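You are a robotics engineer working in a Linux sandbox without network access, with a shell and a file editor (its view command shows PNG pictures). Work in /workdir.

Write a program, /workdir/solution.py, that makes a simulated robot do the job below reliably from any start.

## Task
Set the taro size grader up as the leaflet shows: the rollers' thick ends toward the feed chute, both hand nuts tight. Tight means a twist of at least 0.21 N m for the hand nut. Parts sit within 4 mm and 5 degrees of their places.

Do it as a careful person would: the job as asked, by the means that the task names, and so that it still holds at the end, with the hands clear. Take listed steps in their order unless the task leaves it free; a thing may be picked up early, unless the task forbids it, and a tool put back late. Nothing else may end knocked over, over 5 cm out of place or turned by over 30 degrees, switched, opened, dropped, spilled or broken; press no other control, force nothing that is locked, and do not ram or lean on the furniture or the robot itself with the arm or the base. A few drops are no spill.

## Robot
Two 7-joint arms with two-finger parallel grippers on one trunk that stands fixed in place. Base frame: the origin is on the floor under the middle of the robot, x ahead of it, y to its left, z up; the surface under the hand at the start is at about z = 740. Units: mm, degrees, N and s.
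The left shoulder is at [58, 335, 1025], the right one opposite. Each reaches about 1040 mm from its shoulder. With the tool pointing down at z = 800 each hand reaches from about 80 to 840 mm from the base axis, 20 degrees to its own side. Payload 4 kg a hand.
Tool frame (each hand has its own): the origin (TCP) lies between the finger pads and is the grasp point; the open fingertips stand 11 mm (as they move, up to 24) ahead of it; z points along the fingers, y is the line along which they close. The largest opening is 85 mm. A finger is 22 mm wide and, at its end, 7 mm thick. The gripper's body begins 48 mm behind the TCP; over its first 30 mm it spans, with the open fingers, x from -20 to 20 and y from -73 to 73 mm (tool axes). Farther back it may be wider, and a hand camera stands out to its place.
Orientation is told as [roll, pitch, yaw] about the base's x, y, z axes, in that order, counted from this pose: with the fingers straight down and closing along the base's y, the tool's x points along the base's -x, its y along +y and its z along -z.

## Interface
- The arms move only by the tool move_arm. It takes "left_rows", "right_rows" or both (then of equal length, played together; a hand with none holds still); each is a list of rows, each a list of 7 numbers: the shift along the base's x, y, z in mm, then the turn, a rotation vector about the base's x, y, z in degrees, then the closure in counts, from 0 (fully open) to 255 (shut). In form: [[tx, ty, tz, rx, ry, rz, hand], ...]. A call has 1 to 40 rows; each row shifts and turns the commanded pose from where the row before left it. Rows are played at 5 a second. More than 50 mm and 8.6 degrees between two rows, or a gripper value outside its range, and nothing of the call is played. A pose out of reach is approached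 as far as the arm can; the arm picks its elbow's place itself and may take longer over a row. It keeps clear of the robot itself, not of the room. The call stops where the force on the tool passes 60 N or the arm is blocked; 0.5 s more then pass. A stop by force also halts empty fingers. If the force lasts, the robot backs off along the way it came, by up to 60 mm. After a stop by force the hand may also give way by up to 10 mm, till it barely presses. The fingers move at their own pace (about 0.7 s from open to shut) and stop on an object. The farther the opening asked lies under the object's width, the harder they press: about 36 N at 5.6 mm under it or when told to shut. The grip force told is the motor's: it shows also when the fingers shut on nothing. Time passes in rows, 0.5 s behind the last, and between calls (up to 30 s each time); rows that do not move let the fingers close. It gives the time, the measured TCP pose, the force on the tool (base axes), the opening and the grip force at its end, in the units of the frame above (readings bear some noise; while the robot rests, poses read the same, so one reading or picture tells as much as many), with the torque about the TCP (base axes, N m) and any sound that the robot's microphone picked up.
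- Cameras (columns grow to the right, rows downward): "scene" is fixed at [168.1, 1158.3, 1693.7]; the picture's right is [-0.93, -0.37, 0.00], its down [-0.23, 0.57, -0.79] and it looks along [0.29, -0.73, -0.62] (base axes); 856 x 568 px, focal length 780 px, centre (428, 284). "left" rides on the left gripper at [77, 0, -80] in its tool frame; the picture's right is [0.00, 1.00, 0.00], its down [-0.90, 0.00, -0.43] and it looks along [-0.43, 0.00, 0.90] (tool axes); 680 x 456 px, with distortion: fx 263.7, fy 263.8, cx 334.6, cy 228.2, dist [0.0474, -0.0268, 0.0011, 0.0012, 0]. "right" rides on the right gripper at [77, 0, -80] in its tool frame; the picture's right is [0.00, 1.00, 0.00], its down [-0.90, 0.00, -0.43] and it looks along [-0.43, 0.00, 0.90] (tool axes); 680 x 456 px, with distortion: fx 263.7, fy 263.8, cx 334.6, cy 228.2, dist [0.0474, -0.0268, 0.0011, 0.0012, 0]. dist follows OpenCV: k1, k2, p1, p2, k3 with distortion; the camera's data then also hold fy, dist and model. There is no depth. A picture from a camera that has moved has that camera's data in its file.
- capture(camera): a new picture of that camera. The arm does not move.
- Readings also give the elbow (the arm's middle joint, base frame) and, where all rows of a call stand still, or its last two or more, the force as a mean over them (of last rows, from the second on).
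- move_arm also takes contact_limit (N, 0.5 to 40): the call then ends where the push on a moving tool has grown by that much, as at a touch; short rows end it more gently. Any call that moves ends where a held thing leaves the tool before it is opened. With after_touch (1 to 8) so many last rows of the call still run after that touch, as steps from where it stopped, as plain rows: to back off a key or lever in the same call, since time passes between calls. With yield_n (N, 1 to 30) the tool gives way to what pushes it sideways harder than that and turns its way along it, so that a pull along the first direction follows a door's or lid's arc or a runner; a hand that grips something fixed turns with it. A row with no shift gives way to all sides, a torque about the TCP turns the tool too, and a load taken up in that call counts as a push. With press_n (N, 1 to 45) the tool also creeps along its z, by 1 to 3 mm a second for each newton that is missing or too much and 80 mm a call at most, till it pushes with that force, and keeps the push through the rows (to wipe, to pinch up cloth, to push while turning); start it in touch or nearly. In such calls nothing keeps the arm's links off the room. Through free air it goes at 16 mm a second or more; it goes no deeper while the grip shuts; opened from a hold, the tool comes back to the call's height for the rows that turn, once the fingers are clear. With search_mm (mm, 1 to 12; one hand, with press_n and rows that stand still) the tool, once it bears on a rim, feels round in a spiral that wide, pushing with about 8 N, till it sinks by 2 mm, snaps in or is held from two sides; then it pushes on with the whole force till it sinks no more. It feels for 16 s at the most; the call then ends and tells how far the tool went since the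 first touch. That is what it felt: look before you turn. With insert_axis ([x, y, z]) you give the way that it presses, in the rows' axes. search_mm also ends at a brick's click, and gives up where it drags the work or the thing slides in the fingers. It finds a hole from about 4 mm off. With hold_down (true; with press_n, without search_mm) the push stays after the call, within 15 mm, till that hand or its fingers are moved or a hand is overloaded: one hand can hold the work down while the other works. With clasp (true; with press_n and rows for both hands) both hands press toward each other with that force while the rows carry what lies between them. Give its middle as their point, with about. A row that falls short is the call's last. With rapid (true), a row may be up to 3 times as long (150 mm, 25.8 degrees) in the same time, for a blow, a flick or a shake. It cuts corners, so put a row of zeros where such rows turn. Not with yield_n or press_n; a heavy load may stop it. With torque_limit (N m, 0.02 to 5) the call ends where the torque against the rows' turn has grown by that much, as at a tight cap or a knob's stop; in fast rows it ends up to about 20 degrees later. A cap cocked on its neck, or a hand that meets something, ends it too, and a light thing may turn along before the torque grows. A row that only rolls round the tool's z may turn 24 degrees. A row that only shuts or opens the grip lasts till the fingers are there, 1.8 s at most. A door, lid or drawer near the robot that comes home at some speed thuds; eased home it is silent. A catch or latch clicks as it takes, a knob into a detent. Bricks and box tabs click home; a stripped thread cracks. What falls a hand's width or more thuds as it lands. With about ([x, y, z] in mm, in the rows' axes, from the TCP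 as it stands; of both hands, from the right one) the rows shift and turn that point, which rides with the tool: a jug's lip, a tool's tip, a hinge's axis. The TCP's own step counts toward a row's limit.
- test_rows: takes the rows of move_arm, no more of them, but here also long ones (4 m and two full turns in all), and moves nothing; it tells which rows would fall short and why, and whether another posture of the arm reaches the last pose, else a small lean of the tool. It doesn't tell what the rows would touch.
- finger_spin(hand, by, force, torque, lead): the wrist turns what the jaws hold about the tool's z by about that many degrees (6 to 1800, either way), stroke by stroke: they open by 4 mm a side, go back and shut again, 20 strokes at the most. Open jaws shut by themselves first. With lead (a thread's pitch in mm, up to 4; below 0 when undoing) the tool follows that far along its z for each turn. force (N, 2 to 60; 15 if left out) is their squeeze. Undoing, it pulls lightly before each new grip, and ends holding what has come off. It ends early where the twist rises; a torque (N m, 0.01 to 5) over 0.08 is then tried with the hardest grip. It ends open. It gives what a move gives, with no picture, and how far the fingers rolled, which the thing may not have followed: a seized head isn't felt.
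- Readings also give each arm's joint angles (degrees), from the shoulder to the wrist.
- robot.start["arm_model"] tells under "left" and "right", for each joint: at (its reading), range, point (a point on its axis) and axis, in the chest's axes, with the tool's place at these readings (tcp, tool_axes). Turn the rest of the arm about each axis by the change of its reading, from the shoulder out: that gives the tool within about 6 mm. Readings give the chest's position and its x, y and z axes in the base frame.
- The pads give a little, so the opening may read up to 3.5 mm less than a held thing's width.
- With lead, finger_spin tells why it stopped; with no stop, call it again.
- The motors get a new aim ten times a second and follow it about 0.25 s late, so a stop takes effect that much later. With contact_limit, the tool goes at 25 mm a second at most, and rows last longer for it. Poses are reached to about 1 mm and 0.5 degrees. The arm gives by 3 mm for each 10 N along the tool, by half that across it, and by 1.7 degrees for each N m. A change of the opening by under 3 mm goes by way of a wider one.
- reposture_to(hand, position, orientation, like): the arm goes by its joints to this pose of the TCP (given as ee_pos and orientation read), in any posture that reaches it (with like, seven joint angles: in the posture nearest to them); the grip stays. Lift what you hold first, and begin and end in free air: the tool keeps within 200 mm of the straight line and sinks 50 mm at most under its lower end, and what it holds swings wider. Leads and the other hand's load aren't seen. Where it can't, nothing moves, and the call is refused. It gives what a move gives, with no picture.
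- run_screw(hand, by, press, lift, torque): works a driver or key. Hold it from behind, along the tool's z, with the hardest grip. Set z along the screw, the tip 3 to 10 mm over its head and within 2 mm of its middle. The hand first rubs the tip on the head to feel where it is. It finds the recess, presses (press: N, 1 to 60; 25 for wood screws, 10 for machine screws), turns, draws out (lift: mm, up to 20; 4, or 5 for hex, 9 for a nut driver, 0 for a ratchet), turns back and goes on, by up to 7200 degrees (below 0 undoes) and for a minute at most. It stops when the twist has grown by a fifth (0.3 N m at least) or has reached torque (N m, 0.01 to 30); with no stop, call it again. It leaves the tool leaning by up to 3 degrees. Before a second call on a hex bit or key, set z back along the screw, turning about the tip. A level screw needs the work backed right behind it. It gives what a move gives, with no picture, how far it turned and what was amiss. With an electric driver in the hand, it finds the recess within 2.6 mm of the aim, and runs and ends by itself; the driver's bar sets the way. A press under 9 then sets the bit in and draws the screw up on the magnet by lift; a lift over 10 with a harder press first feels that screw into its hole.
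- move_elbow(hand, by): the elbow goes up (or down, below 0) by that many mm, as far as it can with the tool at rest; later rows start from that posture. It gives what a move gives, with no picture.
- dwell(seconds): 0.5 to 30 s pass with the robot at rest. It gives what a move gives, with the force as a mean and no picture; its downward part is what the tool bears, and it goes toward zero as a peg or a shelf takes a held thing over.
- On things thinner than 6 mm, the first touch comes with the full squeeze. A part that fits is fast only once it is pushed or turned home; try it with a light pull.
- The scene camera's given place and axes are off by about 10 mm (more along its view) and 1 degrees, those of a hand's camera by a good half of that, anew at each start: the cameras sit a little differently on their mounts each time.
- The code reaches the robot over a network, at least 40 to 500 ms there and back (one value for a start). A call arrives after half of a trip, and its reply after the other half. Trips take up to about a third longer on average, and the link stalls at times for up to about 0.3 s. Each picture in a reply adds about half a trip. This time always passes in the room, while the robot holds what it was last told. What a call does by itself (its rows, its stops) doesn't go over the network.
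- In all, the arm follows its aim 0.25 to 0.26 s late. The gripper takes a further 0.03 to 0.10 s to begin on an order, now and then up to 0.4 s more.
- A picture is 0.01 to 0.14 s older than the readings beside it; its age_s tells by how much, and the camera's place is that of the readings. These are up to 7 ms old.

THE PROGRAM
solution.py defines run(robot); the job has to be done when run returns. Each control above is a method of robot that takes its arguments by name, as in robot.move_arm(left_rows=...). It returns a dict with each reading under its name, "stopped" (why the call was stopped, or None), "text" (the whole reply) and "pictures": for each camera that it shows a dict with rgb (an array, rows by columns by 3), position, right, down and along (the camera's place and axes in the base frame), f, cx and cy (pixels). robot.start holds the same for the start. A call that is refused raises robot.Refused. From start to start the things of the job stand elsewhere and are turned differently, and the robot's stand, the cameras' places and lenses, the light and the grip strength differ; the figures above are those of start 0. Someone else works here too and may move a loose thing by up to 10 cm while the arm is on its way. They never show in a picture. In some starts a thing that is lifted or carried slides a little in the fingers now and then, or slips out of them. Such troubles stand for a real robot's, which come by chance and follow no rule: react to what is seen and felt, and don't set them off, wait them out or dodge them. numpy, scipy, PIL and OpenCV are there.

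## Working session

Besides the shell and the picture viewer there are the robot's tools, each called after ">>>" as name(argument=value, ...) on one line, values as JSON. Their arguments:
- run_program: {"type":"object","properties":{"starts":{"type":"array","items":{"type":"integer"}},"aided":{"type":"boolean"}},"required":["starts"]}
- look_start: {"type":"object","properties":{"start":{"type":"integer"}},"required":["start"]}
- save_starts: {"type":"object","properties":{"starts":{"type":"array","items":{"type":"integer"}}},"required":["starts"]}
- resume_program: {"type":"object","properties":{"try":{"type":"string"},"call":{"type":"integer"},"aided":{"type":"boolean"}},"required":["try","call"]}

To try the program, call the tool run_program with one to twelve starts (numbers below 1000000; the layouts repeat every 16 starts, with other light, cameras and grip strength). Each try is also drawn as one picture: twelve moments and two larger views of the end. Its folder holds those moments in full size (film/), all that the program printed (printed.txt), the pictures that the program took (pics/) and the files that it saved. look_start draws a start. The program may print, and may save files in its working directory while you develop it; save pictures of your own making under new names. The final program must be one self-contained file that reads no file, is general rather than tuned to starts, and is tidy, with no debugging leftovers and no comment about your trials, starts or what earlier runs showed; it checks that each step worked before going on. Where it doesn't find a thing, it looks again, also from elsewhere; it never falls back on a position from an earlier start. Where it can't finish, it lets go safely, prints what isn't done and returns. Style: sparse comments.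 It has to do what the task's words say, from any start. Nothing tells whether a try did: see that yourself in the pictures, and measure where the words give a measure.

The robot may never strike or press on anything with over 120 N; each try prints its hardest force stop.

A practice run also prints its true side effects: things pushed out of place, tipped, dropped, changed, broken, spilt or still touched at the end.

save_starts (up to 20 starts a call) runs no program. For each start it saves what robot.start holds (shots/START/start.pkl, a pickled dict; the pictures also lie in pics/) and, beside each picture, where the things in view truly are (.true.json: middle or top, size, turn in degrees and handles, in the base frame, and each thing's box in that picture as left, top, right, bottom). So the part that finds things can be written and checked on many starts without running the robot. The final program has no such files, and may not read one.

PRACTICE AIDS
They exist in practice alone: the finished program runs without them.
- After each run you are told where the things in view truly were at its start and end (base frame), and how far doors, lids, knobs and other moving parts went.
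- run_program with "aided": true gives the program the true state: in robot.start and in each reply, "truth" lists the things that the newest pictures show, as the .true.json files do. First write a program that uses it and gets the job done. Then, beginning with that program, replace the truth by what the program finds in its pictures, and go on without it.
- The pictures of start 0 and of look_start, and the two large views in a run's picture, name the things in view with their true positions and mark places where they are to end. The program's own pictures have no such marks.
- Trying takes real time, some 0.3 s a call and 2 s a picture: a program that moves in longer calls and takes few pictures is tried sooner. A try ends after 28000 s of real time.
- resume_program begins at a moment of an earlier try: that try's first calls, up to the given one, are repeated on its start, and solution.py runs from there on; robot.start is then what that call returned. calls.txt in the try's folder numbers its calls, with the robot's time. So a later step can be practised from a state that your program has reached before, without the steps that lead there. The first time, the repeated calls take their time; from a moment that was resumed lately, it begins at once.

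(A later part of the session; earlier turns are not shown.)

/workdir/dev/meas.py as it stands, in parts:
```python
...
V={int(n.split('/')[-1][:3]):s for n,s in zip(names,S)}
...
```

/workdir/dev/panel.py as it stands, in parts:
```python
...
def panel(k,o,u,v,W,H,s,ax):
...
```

View /tmp/a.png

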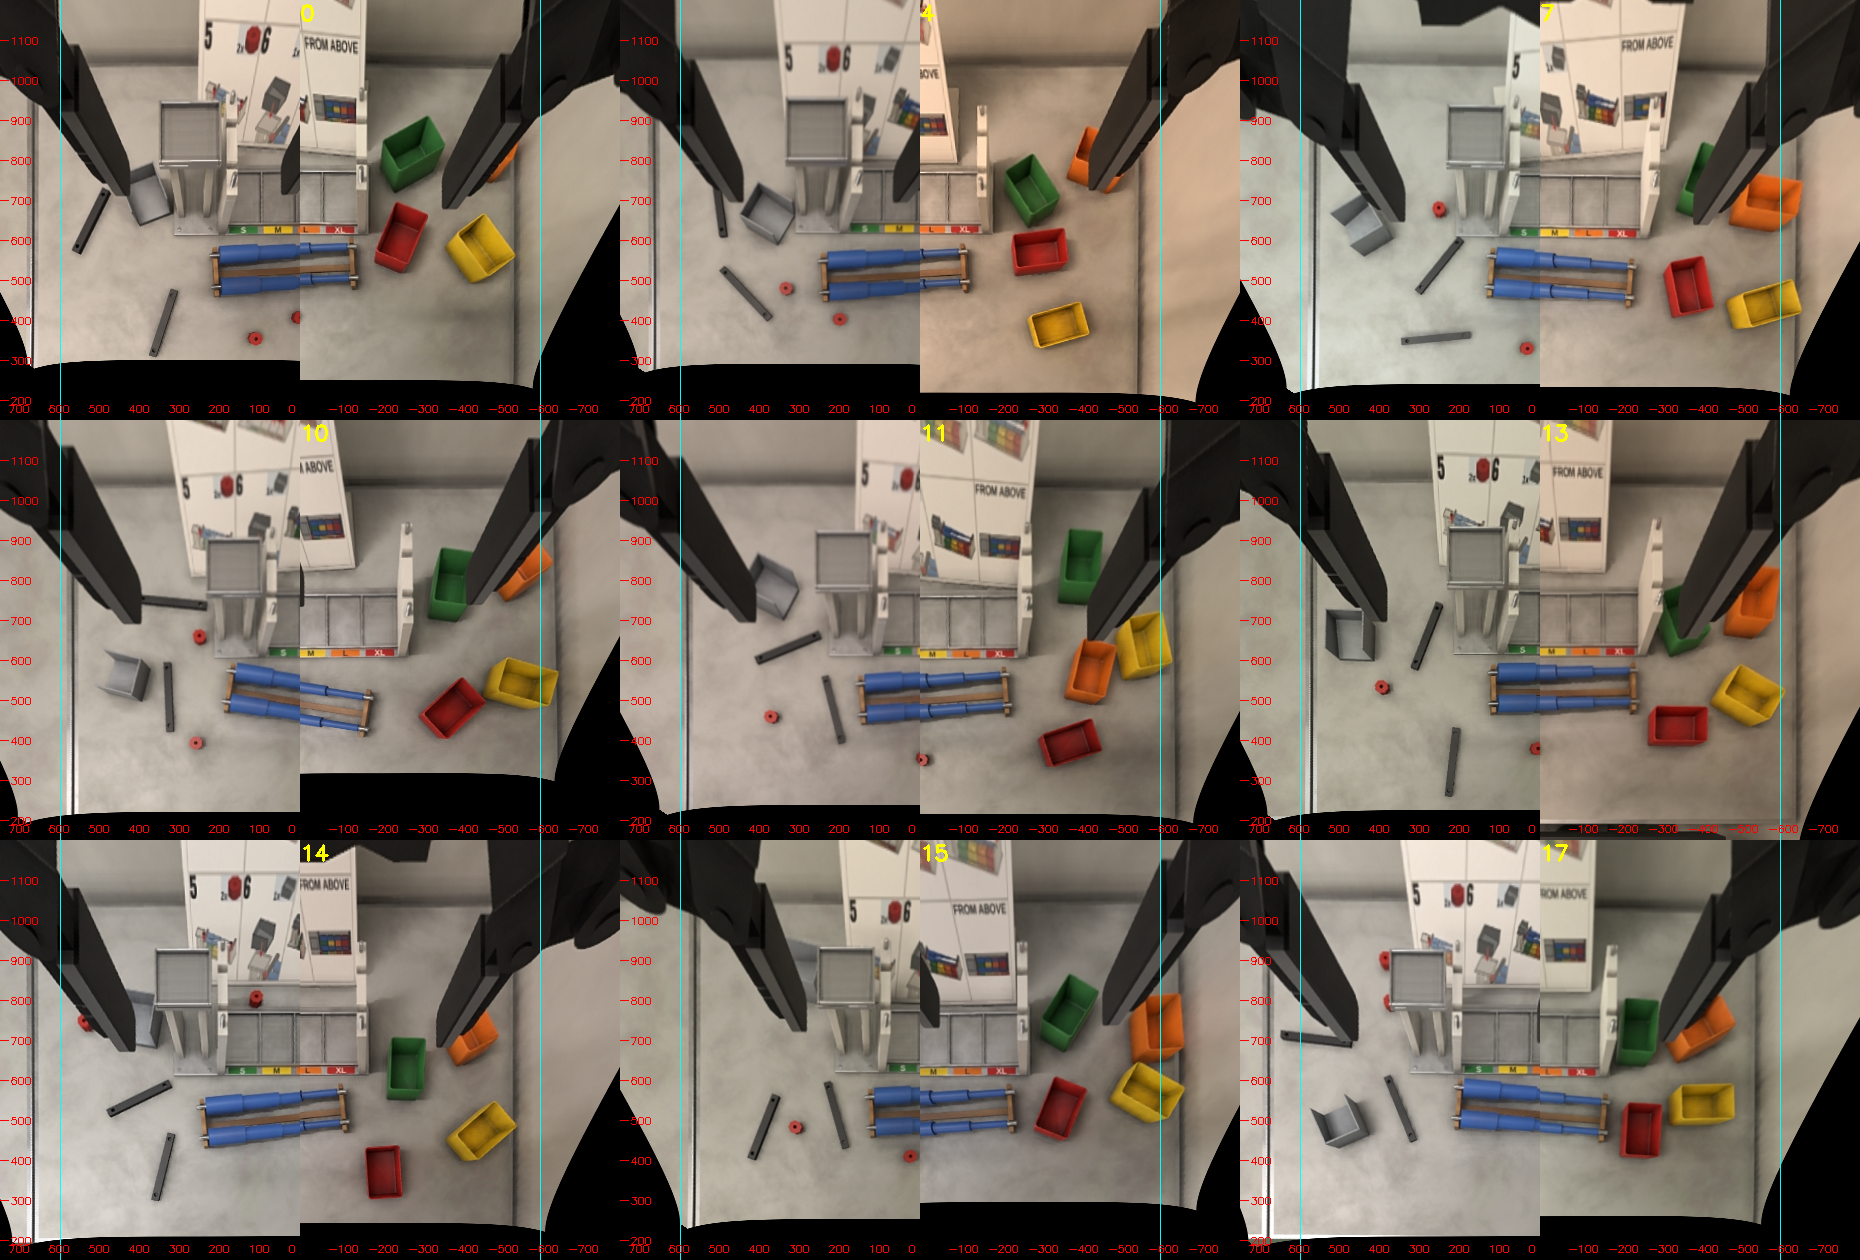

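```bash
cd /workdir; cat > /tmp/t.py <<'E'
import sys; sys.path.insert(0,'dev')
from meas import *
from panel import panel
import meas
NOM=np.array([[0,-.9028,-.4301],[1,0,0],[0,-.4301,.9028]])
def tool(k):
    s=V[k]; R=s['Rc']@NOM.T; return s['pc']-R@np.array([76.9,0,-80]),R
ims=[]
for k in (124,108,113,122):
    p,R=tool(k); s=V[k]
    V[-k]=dict(s); V[-k]['pc']=R.T@(s['pc']-p); V[-k]['Rc']=R.T@s['Rc']
    ims.append(panel(-k,[11,-90,35],[0,1,0],[0,0,-1],180,100,.2,f"w{s['w']} "))
cv2.imwrite('/tmp/a.png',np.vstack([np.hstack(ims[:2]),np.hstack(ims[2:])])[...,::-1])
a=np.hstack([panel(k,[440,-160,770],[0,1,0],[1,0,0],420,160,.23,'z770 ') for k in (88,)])
b=np.hstack([panel(k,[440,-160,770],[0,1,0],[1,0,0],420,160,.23,'z770 ') for k in (86,)])
cv2.imwrite('/tmp/b.png',np.vstack([a,b])[...,::-1])
for k in (43,45,47,50,52,54,57,59,62,64): print(k,V[k]['pos'],[t['centre'] for t in V[k]['truth'] if 'chute' in t['name']])
E
python3 /tmp/t.py
```

```text
43 [680.2, 330.6, 951.1] [[688.0, 382.0, 766.0]]
45 [681.9, 228.7, 959.8] [[688.0, 382.0, 766.0]]
47 [678.8, 230.5, 960.4] [[688.0, 382.0, 766.0]]
50 [680.3, 230.8, 959.4] [[688.0, 382.0, 766.0]]
52 [637.9, 230.0, 959.5] [[688.0, 382.0, 766.0]]
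54 [691.2, 420.0, 961.2] [[688.0, 382.0, 766.0]]
57 [689.8, 420.6, 859.1] [[749.0, 414.0, 766.0]]
59 [660.3, 418.8, 859.8] [[749.0, 414.0, 766.0]]
62 [659.9, 439.0, 859.9] [[749.0, 414.0, 766.0]]
64 [690.1, 441.4, 860.1] [[749.0, 414.0, 766.0]]
```

View /tmp/a.png

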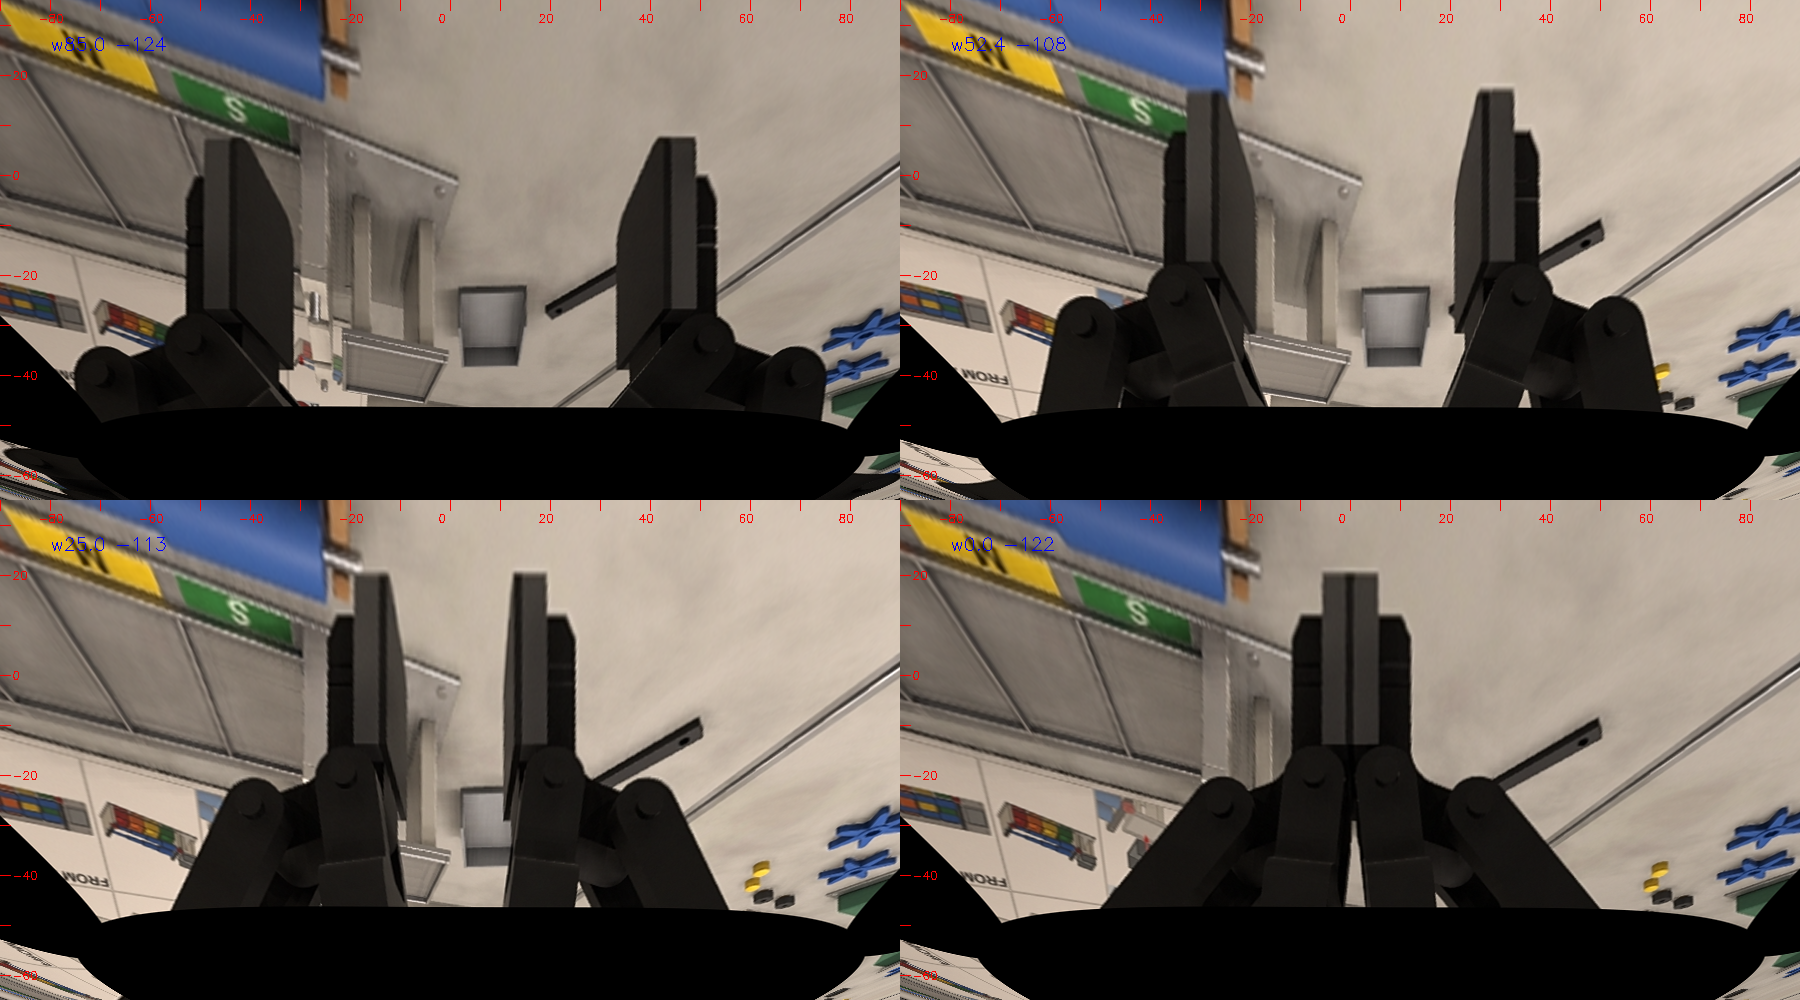

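View /tmp/b.png

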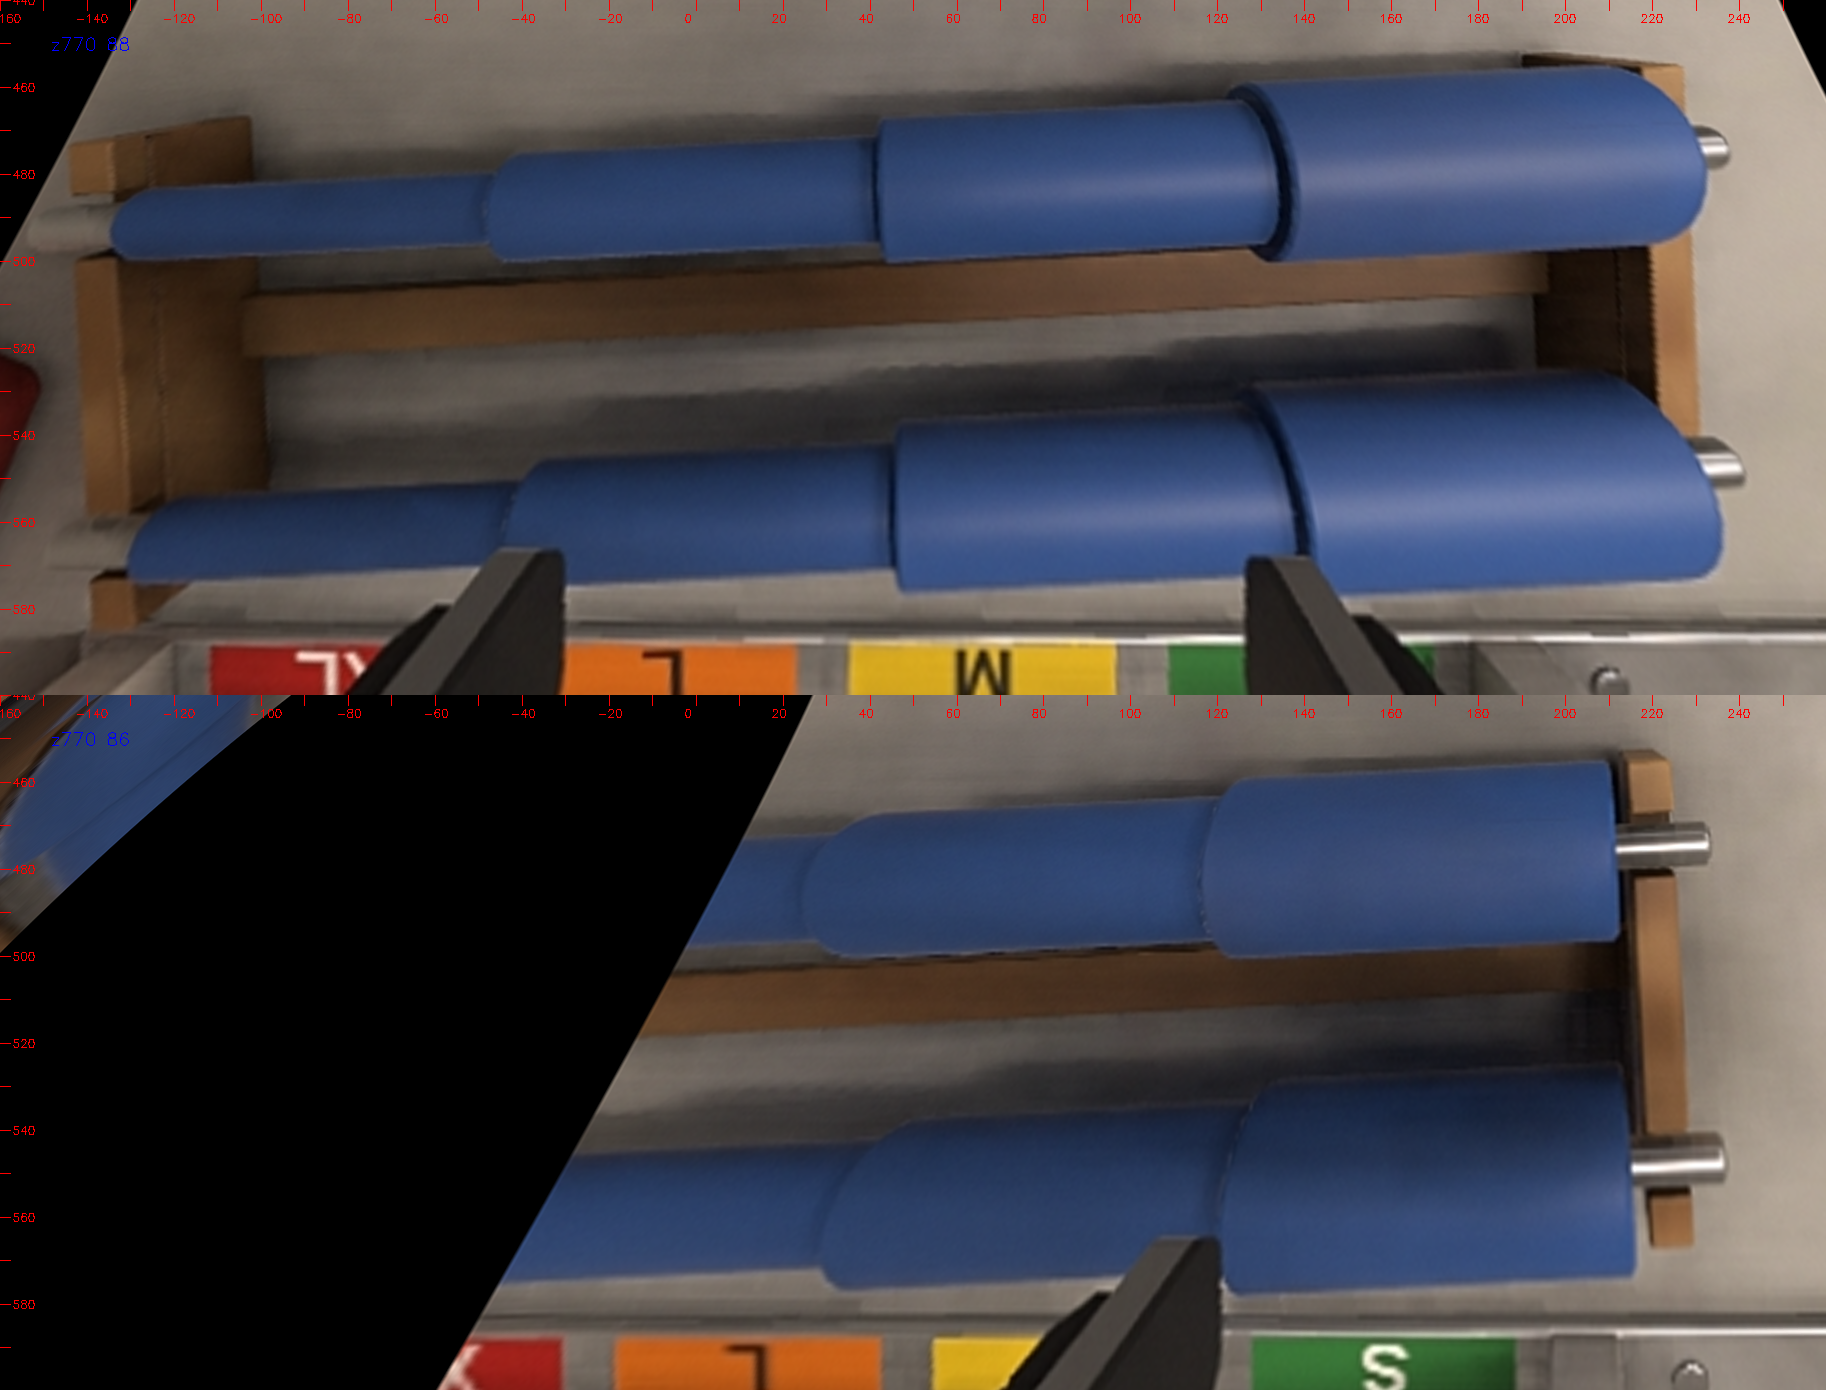

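```bash
cd /workdir; mkdir -p src; cat > src/a_geometry.py <<'E'
"""Sets up the taro size grader: cups, rollers, keeper bars, hand nuts, feed chute.

Lengths are in mm and angles in degrees. Poses are 4 x 4 matrices in the base frame.
"""
import itertools
from collections import namedtuple

import cv2
import numpy as np
from numpy.linalg import inv, norm
from scipy.spatial.transform import Rotation

X, Y, Z = np.eye(3)
HANDS = ("left", "right")
TABLE = 740.0


# ---------------------------------------------------------------- geometry

def twist(v):
    T = np.eye(4)
    T[:3, :3] = Rotation.from_rotvec(v[3:6], degrees=True).as_matrix()
    T[:3, 3] = v[:3]
    return T


def untwist(T):
    return np.r_[T[:3, 3], Rotation.from_matrix(T[:3, :3]).as_rotvec(degrees=True)]


def at(x=0.0, y=0.0, z=0.0, yaw=0.0):
    return twist(np.array([x, y, z, 0, 0, yaw], float))


def turn(axis, angle):
    return twist(np.r_[0, 0, 0, np.asarray(axis, float) * angle])


def moved(T, shift):
    return at(*shift) @ T


def spun(T, axis, angle, centre=None):
    centre = T[:3, 3] if centre is None else centre
    return at(*centre) @ turn(axis, angle) @ at(*-centre) @ T


def carry(T, points):
    return points @ T[:3, :3].T + T[:3, 3]


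def unit(v):
    return v / np.maximum(norm(v, axis=-1, keepdims=True), 1e-9)


def wrap(angle):
    return (angle + 180) % 360 - 180


def heading(v):
    return np.degrees(np.arctan2(v[1], v[0]))


def angle_between(a, b):
    return np.degrees(np.arccos(np.clip(unit(a) @ unit(b), -1, 1)))


def rectangle(x0, x1, y0, y1):
    return np.array([(x0, y0), (x1, y0), (x1, y1), (x0, y1)], float)


def circle(radius, x=0.0, y=0.0, sides=24):
    a = np.linspace(0, 2 * np.pi, sides, endpoint=False)
    return np.c_[np.cos(a), np.sin(a)] * radius * (1 + 3.3 / sides ** 2) + (x, y)


def rounded(half_x, half_y, radius):
    points = []
    for k, (sx, sy) in enumerate([(1, 1), (-1, 1), (-1, -1), (1, -1)]):
        a = np.radians(90 * k + np.array([0, 30, 60, 90]))
        points.append(np.c_[np.cos(a), np.sin(a)] * radius + (sx * (half_x - radius), sy * (half_y - radius)))
    return np.vstack(points)


def level(outline, z):
    return np.c_[outline, np.full(len(outline), float(z))]


class Prism:
    """A convex solid between two outlines."""

    def __init__(self, outline, z0, z1, pose=np.eye(4), top=None, drawn=True, colour=None):
        low = carry(pose, level(outline, z0))
        high = carry(pose, level(outline if top is None else top, z1))
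        self.corners = np.vstack([low, high])
        self.drawn, self.colour = drawn, colour
        sides = unit(np.cross(np.roll(low, -1, 0) - low, high - low))
        self.normals = np.vstack([sides, -pose[:3, 2], pose[:3, 2]])
        self.offsets = (self.normals @ self.corners.T).max(1)
        self.edges = []
        for i in range(len(low)):
            j = (i + 1) % len(low)
            self.edges += [(low[i], low[j], sides[i], self.normals[-2]),
                           (high[i], high[j], sides[i], self.normals[-1]),
                           (low[j], high[j], sides[i], sides[j])]

    def distance(self, points):
        return (points @ self.normals.T - self.offsets).max(-1)

    def hides(self, points, eye):
        start = points @ self.normals.T - self.offsets + 0.15
        end = eye @ self.normals.T - self.offsets + 0.15
        crossing = start / np.where(abs(start - end) < 1e-9, 1e-9, start - end)
        enter = np.where(start > 0, np.where(end < 0, crossing, 2), 0).max(1)
        leave = np.where((start <= 0) & (end > 0), crossing, 1).min(1)
        return enter < leave


def box(x0, x1, y0, y1, z0, z1, **options):
    return Prism(rectangle(x0, x1, y0, y1), z0, z1, **options)


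class Model:
    """Solids and painted outlines, with sample points along their edges."""

    def __init__(self, solids, marks=(), spacing=3.0):
        self.solids = solids
        self.corners = np.vstack([s.corners for s in solids])
        self.centre = (self.corners.min(0) + self.corners.max(0)) / 2
        self.radius = norm(self.corners - self.centre, axis=1).max()
        lines = [(*edge, s.colour, False) for s in solids if s.drawn for edge in s.edges]
        for outline, normal, colour in marks:
            for a, b in zip(outline, np.roll(outline, -1, 0)):
                lines.append((a, b, normal, unit(np.cross(b - a, normal)), colour, True))
        rows = []
        for a, b, first, second, colour, painted in lines:
            count = max(1, round(norm(b - a) / spacing))
            rows += [(a + (b - a) * (k + 0.5) / count, unit(b - a), first, second, colour or "", painted)
                     for k in range(count)]
        points, along, first, second, colour, painted = map(np.array, zip(*rows))
        smooth = (first * second).sum(1) > 0.8
        filled = sum(self.distance(points + 0.2 * (i * first + j * second)) < 0
                     for i in (-1, 1) for j in (-1, 1))
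        keep = painted | smooth | (filled % 2 == 1)
        self.points, self.along, self.first, self.second = points[keep], along[keep], first[keep], second[keep]
        self.colour, self.painted, self.smooth = colour[keep], painted[keep], smooth[keep]

    def distance(self, points):
        return np.min([s.distance(points) for s in self.solids], axis=0)

    def hides(self, points, eye):
        hidden = np.zeros(len(points), bool)
        for solid in self.solids:
            hidden |= solid.hides(points, eye)
        return hidden

E
cat > src/c_vision.py <<'E'

# ---------------------------------------------------------------- pictures

CAMERA_MOUNT = at(76.9, 0, -80) @ turn(Y, -25.47) @ turn(Z, 90)
MOUNT_SPREAD = np.array([5, 5, 5, 0.6, 0.6, 0.6, 0.004])
CANVAS = (760, 500)
HUES = {"red": (-2, 17), "orange": (24, 11), "yellow": (49, 15), "green": (125, 50), "blue": (222, 28)}


def ramp(value, low, high):
    return np.clip((value - low) / (high - low), 0, 1)


def camera_pose(picture):
    T = np.eye(4)
    axes = np.array([picture["right"], picture["down"], picture["along"]]).T
    T[:3, :3] = Rotation.from_matrix(axes).as_matrix()
    T[:3, 3] = picture["position"]
    return T


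class View:
    """An undistorted, white-balanced picture from a hand camera."""

    def __init__(self, picture, mount, opening):
        self.mount, self.opening = mount, opening
        self.nominal = camera_pose(picture)
        self.tool = self.nominal @ inv(CAMERA_MOUNT)
        self.focal = picture["f"]
        self.middle = np.array(CANVAS) / 2
        lens = np.array([[picture["f"], 0, picture["cx"] - 0.5],
                         [0, picture.get("fy", picture["f"]), picture["cy"] - 0.5], [0, 0, 1]])
        ideal = np.array([[self.focal, 0, self.middle[0]], [0, self.focal, self.middle[1]], [0, 0, 1]])
        u, v = cv2.initUndistortRectifyMap(lens, np.array(picture.get("dist", [0.0] * 5)), None, ideal,
                                           CANVAS, cv2.CV_32FC1)
        height, width = picture["rgb"].shape[:2]
        self.inside = (u > 2) & (u < width - 3) & (v > 2) & (v < height - 3)
        rgb = cv2.remap(picture["rgb"], u, v, cv2.INTER_CUBIC, borderMode=cv2.BORDER_REPLICATE).astype(np.float32)
        some = rgb[self.inside][::11]
        plain = some[(some.max(1) > 60) & (some.max(1) < 250) & (np.ptp(some, axis=1) < 0.4 * some.max(1))]
        plain = plain[plain.sum(1) >= np.median(plain.sum(1))] if len(plain) > 50 else np.full((1, 3), 150.0)
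        self.rgb = rgb / np.median(plain, axis=0).astype(np.float32)
        self.layers = {}

    def pose(self, mount=None):
        return self.nominal @ twist(self.mount if mount is None else mount)

    def project(self, points, mount=None):
        mount = self.mount if mount is None else mount
        c = carry(inv(self.pose(mount)), points)
        uv = self.focal * (1 + mount[6]) * c[..., :2] / np.maximum(c[..., 2:], 1.0) + self.middle
        return np.where(c[..., 2:] > 1, uv, -1e4)

    def on_plane(self, uv, z):
        T = self.pose()
        ray = T[:3, :3] @ np.r_[(uv - self.middle) / (self.focal * (1 + self.mount[6])), 1]
        return T[:3, 3] + ray * (z - T[2, 3]) / min(ray[2], -1e-3)

    def silhouette(self, solids, pose):
        mask = np.zeros(CANVAS[::-1], np.uint8)
        camera = self.pose()
        for solid in solids:
            corners = carry(pose, solid.corners)
            depth = (corners - camera[:3, 3]) @ camera[:3, 2] - 10
            front, back = depth > 0, depth <= 0
            if front.any():
                share = (depth[front, None] / (depth[front, None] - depth[None, back]))[..., None]
                cut = corners[front, None] * (1 - share) + corners[None, back] * share
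                uv = self.project(np.vstack([corners[front], cut.reshape(-1, 3)]))
                cv2.fillConvexPoly(mask, cv2.convexHull(np.round(uv * 8).astype(np.int32)), 1, shift=3)
        return mask

    def clear(self):
        """Where the picture shows the scene and not the hand itself."""
        key = ("clear", *np.round(self.mount, 0))
        if key not in self.layers:
            hand = self.silhouette(fingers(self.opening), self.tool)
            margin = 7 if self.mount.any() else 41
            self.layers[key] = (self.inside & (cv2.dilate(hand, np.ones((margin, margin))) == 0)).astype(np.uint8)
        return self.layers[key]

    def likeness(self, colour):
        """How much each pixel looks like a colour, from 0 to 1."""
        if colour not in self.layers:
            soft = cv2.GaussianBlur(self.rgb, (0, 0), 0.7)
            hue, saturation, value = cv2.split(cv2.cvtColor(soft, cv2.COLOR_RGB2HSV))
            if colour in HUES:
                centre, width = HUES[colour]
                layer = (ramp(abs(wrap(hue - centre)), width + 3, width - 3) * ramp(saturation, 0.22, 0.42)
                         * ramp(value, 0.04, 0.08))
            else:
                small = cv2.resize(soft.min(2) * self.inside, None, fx=0.25, fy=0.25, interpolation=cv2.INTER_AREA)
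                ground = cv2.morphologyEx(small, cv2.MORPH_CLOSE, np.ones((17, 17)))
                ground = cv2.resize(cv2.blur(ground, (5, 5)), CANVAS) + 0.02
                if colour == "black":
                    layer = ramp(value / ground, 0.8, 0.45) * ramp(saturation, 0.45, 0.3)
                else:
                    tint = (soft[..., 2] - soft[..., 0]) / (value + 0.05)
                    layer = ramp(tint, 0.04, 0.1) * ramp(saturation, 0.4, 0.3) * ramp(value, 0.1, 0.2)
            self.layers[colour] = layer.astype(np.float32)
        return self.layers[colour]


def sample(image, uv):
    uv = uv.astype(np.float32)
    grid = uv if uv.ndim == 3 else uv[:, None]
    values = cv2.remap(image, grid[..., 0], grid[..., 1], cv2.INTER_LINEAR)
    return values if uv.ndim == 3 else values[:, 0]


def visible_edges(view, model, pose, blockers=()):
    """The model's edge samples in sight: index, pixel, outward normal, and whether they bound a colour."""
    eye = view.pose()[:3, 3]
    local_eye = carry(inv(pose), eye)
    sight = unit(local_eye - model.points)
    first, second = (sight * model.first).sum(1), (sight * model.second).sum(1)
    rim = first * second < 0
    uv = view.project(carry(pose, model.points))
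    wanted = np.where(model.painted, first > 0.25, rim | (~model.smooth & (first > 0)))
    index = np.flatnonzero(wanted & (sample(view.clear(), uv) > 0))
    if len(index):
        index = index[~model.hides(model.points[index] + 0.5 * sight[index], local_eye)]
    for other, other_pose in blockers:
        if len(index):
            back = inv(other_pose)
            index = index[~other.hides(carry(back @ pose, model.points[index] + 2 * sight[index]), carry(back, eye))]
    if not len(index):
        return index, np.zeros((0, 2)), np.zeros((0, 2)), np.zeros(0, bool)
    points, uv, painted = model.points[index], uv[index], model.painted[index]
    tangent = view.project(carry(pose, points + 0.1 * model.along[index])) - uv
    outward = model.second[index] + model.first[index] * ~painted[:, None]
    outward = view.project(carry(pose, points + 0.1 * outward)) - uv
    normal = unit(tangent[:, ::-1] * (1, -1))
    normal *= np.where((normal * outward).sum(1) < 0, -1, 1)[:, None]
    bounds = model.colour[index] != ""
    if (bounds & ~painted).any():
        body = view.silhouette([s for s in model.solids if s.colour], pose)
        bounds &= painted | (rim[index] & (sample(body, uv + 2.5 * normal) == 0))
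    return index, uv, normal, bounds


def find_edges(view, colours, uv, normal, bounds, reach):
    """The offset along each normal to the likeliest edge in the picture, and that edge's strength."""
    steps = np.arange(-reach - 3, reach + 3.1, 0.5)
    line = uv[:, None] + normal[:, None] * steps[:, None]
    side = normal[:, None, ::-1] * (1, -1)
    profile = sum(sample(view.rgb, line + k * side) for k in (-1, 0, 1)) / 3
    slope = norm(cv2.Sobel(cv2.GaussianBlur(profile, (5, 1), 1.0), -1, 1, 0, ksize=1), axis=2)
    score = np.minimum(slope, 0.15) + 0.1 * slope
    for colour in set(colours[bounds]):
        rows = bounds & (colours == colour)
        like = sample(view.likeness(colour), line[rows])
        step = np.roll(like, 5, 1) - np.roll(like, -5, 1)
        score[rows] *= np.clip(2 * step, 0.1 if reach < 4 else 0, 1)
    peak = (slope >= np.roll(slope, 1, 1)) & (slope > np.roll(slope, -1, 1)) & (abs(steps) <= reach)
    score *= peak & (sample(view.clear(), line) > 0)
    best = (score / (1 + (steps / reach) ** 2)).argmax(1).clip(1, len(steps) - 2)
    rows = np.arange(len(uv))
    before, top, after = (slope[rows, best + k] for k in (-1, 0, 1))
    offset = steps[best] + 0.25 * (after - before) / np.maximum(2 * top - before - after, 1e-6)
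    return offset, np.where(score[rows, best] > 0.008, top, 0)


Fit = namedtuple("Fit", "pose match count spread")
ON_TABLE = np.array([30, 30, 0.05, 0.02, 0.02, 20])
FREE = np.array([15, 15, 15, 10, 10, 10.0])


def fit(model, pose, views, spread=ON_TABLE, reaches=(16, 10, 6, 4, 2.5, 2), blockers=(), axes=None,
        calibrate=False):
    """Moves a model onto the edges in the views, within a prior spread along the given axes.

    With calibrate, the views' camera mounts are corrected too.
    """
    axes = at(*carry(pose, model.centre)) if axes is None else axes
    mounts = list({id(v.mount): v.mount for v in views}.values()) if calibrate else []
    prior = np.concatenate([spread] + [MOUNT_SPREAD] * len(mounts))
    state = np.concatenate([np.zeros(6)] + mounts)
    slot = {id(m): slice(6 + 7 * k, 13 + 7 * k) for k, m in enumerate(mounts)}
    held_in_axes = inv(axes) @ pose

    def misses(values, view, points, normal, target):
        mount = values[slot[id(view.mount)]] if calibrate else None
        uv = view.project(carry(axes @ twist(values) @ held_in_axes, points), mount)
        return ((uv - target) * normal).sum(1)

    information = np.diag(prior ** -2.0)
    for reach in reaches:
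        current, pairs, seen = axes @ twist(state) @ held_in_axes, [], 0
        for view in views:
            index, uv, normal, bounds = visible_edges(view, model, current, blockers)
            if reach > 5 and bounds.sum() > 10:
                index, uv, normal, bounds = index[bounds], uv[bounds], normal[bounds], bounds[bounds]
            seen += len(index)
            if len(index):
                offset, strength = find_edges(view, model.colour[index], uv, normal, bounds, reach)
                weight = ramp(strength, 0.015, 0.15) * np.where(bounds, 1, 0.4)
                pairs.append((weight, (view, model.points[index], normal, uv + normal * offset[:, None])))
        if not pairs:
            return Fit(pose, 0.0, 0, spread)
        weight = np.concatenate([w for w, _ in pairs])

        def errors(values):
            return np.concatenate([misses(values, *pair) for _, pair in pairs])

        error = errors(state)
        slope = np.array([errors(state + d) - error for d in np.diag(prior * 1e-3)]).T / (prior * 1e-3)
        step = np.zeros(len(state))
        for scale in reach * np.array([0.6, 0.4, 0.3, 0.2, 0.2]):
            trust = weight / (1 + ((error + slope @ step) / scale) ** 2) / (0.3 * reach) ** 2
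            information = slope.T @ (slope * trust[:, None]) + np.diag(prior ** -2.0)
            step = -np.linalg.solve(information, slope.T @ (trust * error) + state / prior ** 2)
        state = state + step
        for mount in mounts:
            mount[:] = state[slot[id(mount)]]
    matched = ((abs(errors(state)) < 1) & (weight > 0.02)).sum()
    return Fit(axes @ twist(state) @ held_in_axes, matched / seen, seen, np.sqrt(np.diag(inv(information)))[:6])

E
cat > src/b_models.py <<'E'

# ---------------------------------------------------------------- the parts and the hand

GRADES = ("red", "orange", "yellow", "green")
BAY_PITCH = 85.0
BAY_FLOOR = 6.0
PLATE_TOP = 125.0
PLATE_MIDDLE = 179.0
SLOT, STUD = 35.0, 70.0
TRAY_MIDDLE, TRAY_FLOOR = 248.0, 139.0


def bay(grade):
    return (GRADES.index(grade) - 1.5) * BAY_PITCH


def grader_model(d):
    """Origin on the table amid the bays; x away from the labels, y toward the chute."""
    top, floor = d['top'], d['floor']
    solids = [box(-85, 85, -d['b0'], d['b1'], 0, floor)]
    for side in (-1, 1):
        y0, y1 = sorted((side * d['p0'], side * d['p1']))
        W=d['W']
        solids += [box(-W, W, y0, y1, floor, top - d['sd']),
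                   box(-W, -d['s1'], y0, y1, top - d['sd'], top),
                   box(-d['s0'], d['s0'], y0, y1, top - d['sd'], top),
                   box(d['s1'], W, y0, y1, top - d['sd'], top),
                   Prism(circle(d['r1'], -d['stud'], side * d['sy'], 12), top, top + d['h1']),
                   Prism(circle(d['r2'], d['pin'], side * d['sy'], 12), top, top + d['h2'])]
        solids.append(box(*sorted((side * d['ra0'], side * d['ra1'])), -d['p0'], d['p0'], floor, floor + d['rh']))
    solids += [box(-d['ra0'], d['ra0'], y - d['dw'], y + d['dw'], floor, floor + d['dh']) for y in (-BAY_PITCH, 0, BAY_PITCH)]
    tx,t0,t1,tw,tz0,tz1,tz2=[d[k] for k in 'tx t0 t1 tw tz0 tz1 tz2'.split()]
    solids += [box(-tx, tx, t0, t1, tz0, tz1),
               box(-tx, tx, t0, t0+tw, tz1, tz2), box(-tx, tx, t1-tw, t1, tz1, tz2),
               box(-tx, tw-tx, t0, t1, tz1, tz2), box(tx-tw, tx, t0, t1, tz1, tz2),
               box(-d['lx'], d['lx'], d['l0'], d['l1'], floor, tz0), box(-d['lx'], d['lx'], d['l2'], d['l3'], floor, tz0)]
    labels = [(level(rectangle(-d['la0'], -d['la1'], bay(g) - d['lw'], bay(g) + d['lw']), floor+d['lz']), Z, g) for g in GRADES]
    return Model(solids, labels, spacing=4)


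def fingertip(opening):
    return np.sqrt(57.0 ** 2 - (opening / 2 - 5) ** 2) - 32.6


def fingers(opening):
    """The fingers and their linkage, in the tool's frame."""
    tip, pad = fingertip(opening), opening / 2
    solids = [box(-20, 20, -40, 40, -78, -49)]
    for side in (1, -1):
        pose = turn(Z, 90 - 90 * side)
        links = np.array([(pad - 2, tip - 39), (0.1 * pad, -62), (64, -62), (pad + 35, tip - 48), (pad + 29, tip - 43),
                          (pad + 12, tip - 37)])
        solids += [box(-11, 11, pad, pad + 7, tip - 39, tip - 1, pose=pose),
                   box(-8, 8, pad + 7, pad + 13, tip - 39, tip - 10, pose=pose),
                   Prism(cv2.convexHull(links.astype(np.float32))[:, 0], -13, 13, pose @ turn(Z, 90) @ turn(X, 90))]
    return solids

E
cat > dev/lib.py <<'E'
import pickle, glob, os
_src=''.join(open(f).read() for f in sorted(glob.glob('/workdir/src/[a-y]_*.py')))
open('/tmp/_sol.py','w').write(_src)
exec(compile(_src,'/tmp/_sol.py','exec'))
def overlay(view,items,scale=2,blockers=(),crop=None):
    im=cv2.resize(np.clip(view.rgb*170,0,255).astype(np.uint8),None,fx=scale,fy=scale,interpolation=cv2.INTER_CUBIC)
    cl=cv2.resize(view.clear(),None,fx=scale,fy=scale); cs,_=cv2.findContours(cl,cv2.RETR_LIST,cv2.CHAIN_APPROX_NONE); cv2.drawContours(im,cs,-1,(0,90,255),1)
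    U=[]
    for m,T in items:
        idx,uv,n,b=visible_edges(view,m,T,blockers)
        if not len(idx): continue
        off,st=find_edges(view,m.colour[idx],uv,n,b,2); U.append(uv)
        for p,o,s,bb in zip(uv,off,st,b):
            q=((p+.5)*scale-.5)*16
            cv2.circle(im,(int(q[0]),int(q[1])),14,((0,255,0) if bb else (0,255,255)) if abs(o)<1 and s>.02 else (255,0,255),-1,cv2.LINE_AA,4)
    if crop and U:
        U=np.vstack(U)*scale; c=(U.min(0)+U.max(0))/2
        im=cv2.getRectSubPix(im,crop,(float(int(c[0]))+.5,float(int(c[1]))+.5))
    elif crop: im=cv2.resize(im,crop)
    return im
def sheet(ims,cols,path='/tmp/a.png'):
    ims=list(ims)
    while len(ims)%cols: ims.append(np.zeros_like(ims[0]))
    cv2.imwrite(path,np.vstack([np.hstack(ims[i:i+cols]) for i in range(0,len(ims),cols)])[...,::-1])
def load005():
    S=pickle.load(open('/workdir/runs/005_start0/shots.pkl','rb'))
    names=sorted(glob.glob('/workdir/runs/005_start0/pics/*_left.png'))[1:]+sorted(glob.glob('/workdir/runs/005_start0/pics/*_right.png'))[1:]
    M={h:np.zeros(7) for h in HANDS}
    return {int(n.split('/')[-1][:3]):View(s['pic'],M[s['hand']],s['w']) for n,s in zip(names,S)},M
def fit_dims(build,d,free,poses,views,blockers=(),iters=4,sig=2.0,spread=ON_TABLE,calibrate=False,reaches=(3,2,2)):
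    """poses: list of pose, views: list of list"""
    d=dict(d)
    for it in range(iters):
        m=build(d); A=[];R=[];W=[]
        for k,(T,vs) in enumerate(zip(poses,views)):
            r=fit(m,T,vs,spread,reaches,blockers,calibrate=calibrate); poses[k]=r.pose
        ms=[]
        for key in free:
            m2=build({**d,key:d[key]+0.01})
            from scipy.spatial import cKDTree
            f=lambda q:np.c_[q.points,q.along,q.first,q.second]
            dist,j=cKDTree(f(m2)).query(f(m)); dp=(m2.points[j]-m.points)/0.01; dp[dist>0.03]=0
            ms.append(dp)
        for T,vs in zip(poses,views):
            for v in vs:
                idx,uv,n,b=visible_edges(v,m,T,blockers)
                if not len(idx): continue
                off,st=find_edges(v,m.colour[idx],uv,n,b,2.5)
                A.append(np.array([((v.project(carry(T,m.points[idx]+0.01*dp[idx]))-uv)*n).sum(1)/0.01 for dp in ms]).T); R.append(off); W.append(ramp(st,.015,.15))
        A=np.vstack(A);R=np.concatenate(R);W=np.concatenate(W); x=np.zeros(len(free))
        for sc in (1.5,1,.6,.6):
            w=W/(1+((R-A@x)/sc)**2); H=A.T@(A*w[:,None])+np.eye(len(free))/sig**2; x=np.linalg.solve(H,A.T@(w*R))
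        for key,dx in zip(free,x): d[key]=round(float(d[key]+dx),2)
        print(it,'match',round(r.match,3),'rms',np.sqrt((w*(R-A@x)**2).sum()/w.sum()).round(3),'maxstep',abs(x).max().round(2))
    print(d); return d
E
cat > /tmp/t.py <<'E'
exec(open('dev/lib.py').read())
import time
V,M=load005()
M['left'][:]=[3.838,-3.338,1.828,-.291,.168,.235,.003]
d=dict(top=125,floor=6,b0=190,b1=297,p0=170,p1=188,W=85,sd=12,s0=29.2,s1=40.8,r1=4,r2=4,stud=70,pin=70,sy=179,h1=22,h2=11,ra0=62,ra1=65,rh=5,dw=1.5,dh=5,tx=48,t0=199,t1=297,tw=3,tz0=133,tz1=139,tz2=146,lx=42,l0=207,l1=220,l2=262,l3=276,la0=83,la1=66,lw=35,lz=0.3)
m=grader_model(d); print(len(m.points))
vs=[V[k] for k in (17,19,22,24,26,29,31,33,36,38,40,43,45,47,50,52,54,57,86,88)]
t=time.time(); r=fit(m,at(693,25,740),vs,np.array([30,30,3,.02,.02,5]),calibrate=True); print(time.time()-t,untwist(r.pose),r[1:],M['left'])
P=[r.pose]
d=fit_dims(grader_model,d,[k for k in d if k!='lz'],P,[vs],iters=6,calibrate=True,spread=np.array([30,30,.01,.02,.02,5]))
print(untwist(P[0]),M['left'])
m=grader_model(d)
sheet([overlay(V[k],[(m,P[0])],1.3) for k in (19,24,38,86)],2)
E
python3 /tmp/t.py
```

```text
3754
9.830666780471802 [ 6.92681372e+02  2.51185011e+01  7.40644601e+02 -1.70898321e-01
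  6.80224321e-02  1.38036020e-02] (np.float64(0.7309432515337423), 26080, array([0.01605638, 0.01681372, 0.07372513, 0.00729789, 0.00984261,
       0.00780897])) [ 3.86495633 -3.70893535  0.54908695 -0.32728239  0.18362694  0.2373948
  0.0072095 ]
0 match 0.743 rms 0.495 maxstep 2.79
1 match 0.798 rms 0.481 maxstep 2.99
2 match 0.809 rms 0.474 maxstep 0.58
3 match 0.818 rms 0.466 maxstep 0.26
4 match 0.825 rms 0.461 maxstep 0.31
5 match 0.826 rms 0.458 maxstep 0.33
{'top': 125.74, 'floor': 5.83, 'b0': 188.38, 'b1': 295.6, 'p0': 170.38, 'p1': 188.15, 'W': 84.84, 'sd': 12.23, 's0': 29.01, 's1': 40.73, 'r1': 3.8, 'r2': 3.73, 'stud': 69.98, 'pin': 70.06, 'sy': 179.0, 'h1': 21.22, 'h2': 11.33, 'ra0': 61.89, 'ra1': 64.67, 'rh': 6.55, 'dw': 0.15, 'dh': 4.54, 'tx': 47.6, 't0': 199.73, 't1': 296.71, 'tw': 2.86, 'tz0': 131.78, 'tz1': 137.95, 'tz2': 144.42, 'lx': 44.74, 'l0': 209.16, 'l1': 216.7, 'l2': 258.67, 'l3': 269.49, 'la0': 83.63, 'la1': 66.59, 'lw': 35.24, 'lz': 0.3}
[ 6.92871692e+02  2.50563538e+01  7.40635818e+02 -1.74801322e-01
  1.01096575e-01  3.24949629e-02] [ 3.98776914e+00 -3.05401073e+00  2.38065618e+00 -2.05494452e-01
  1.79159660e-01  2.27647975e-01 -7.24088487e-04]
```

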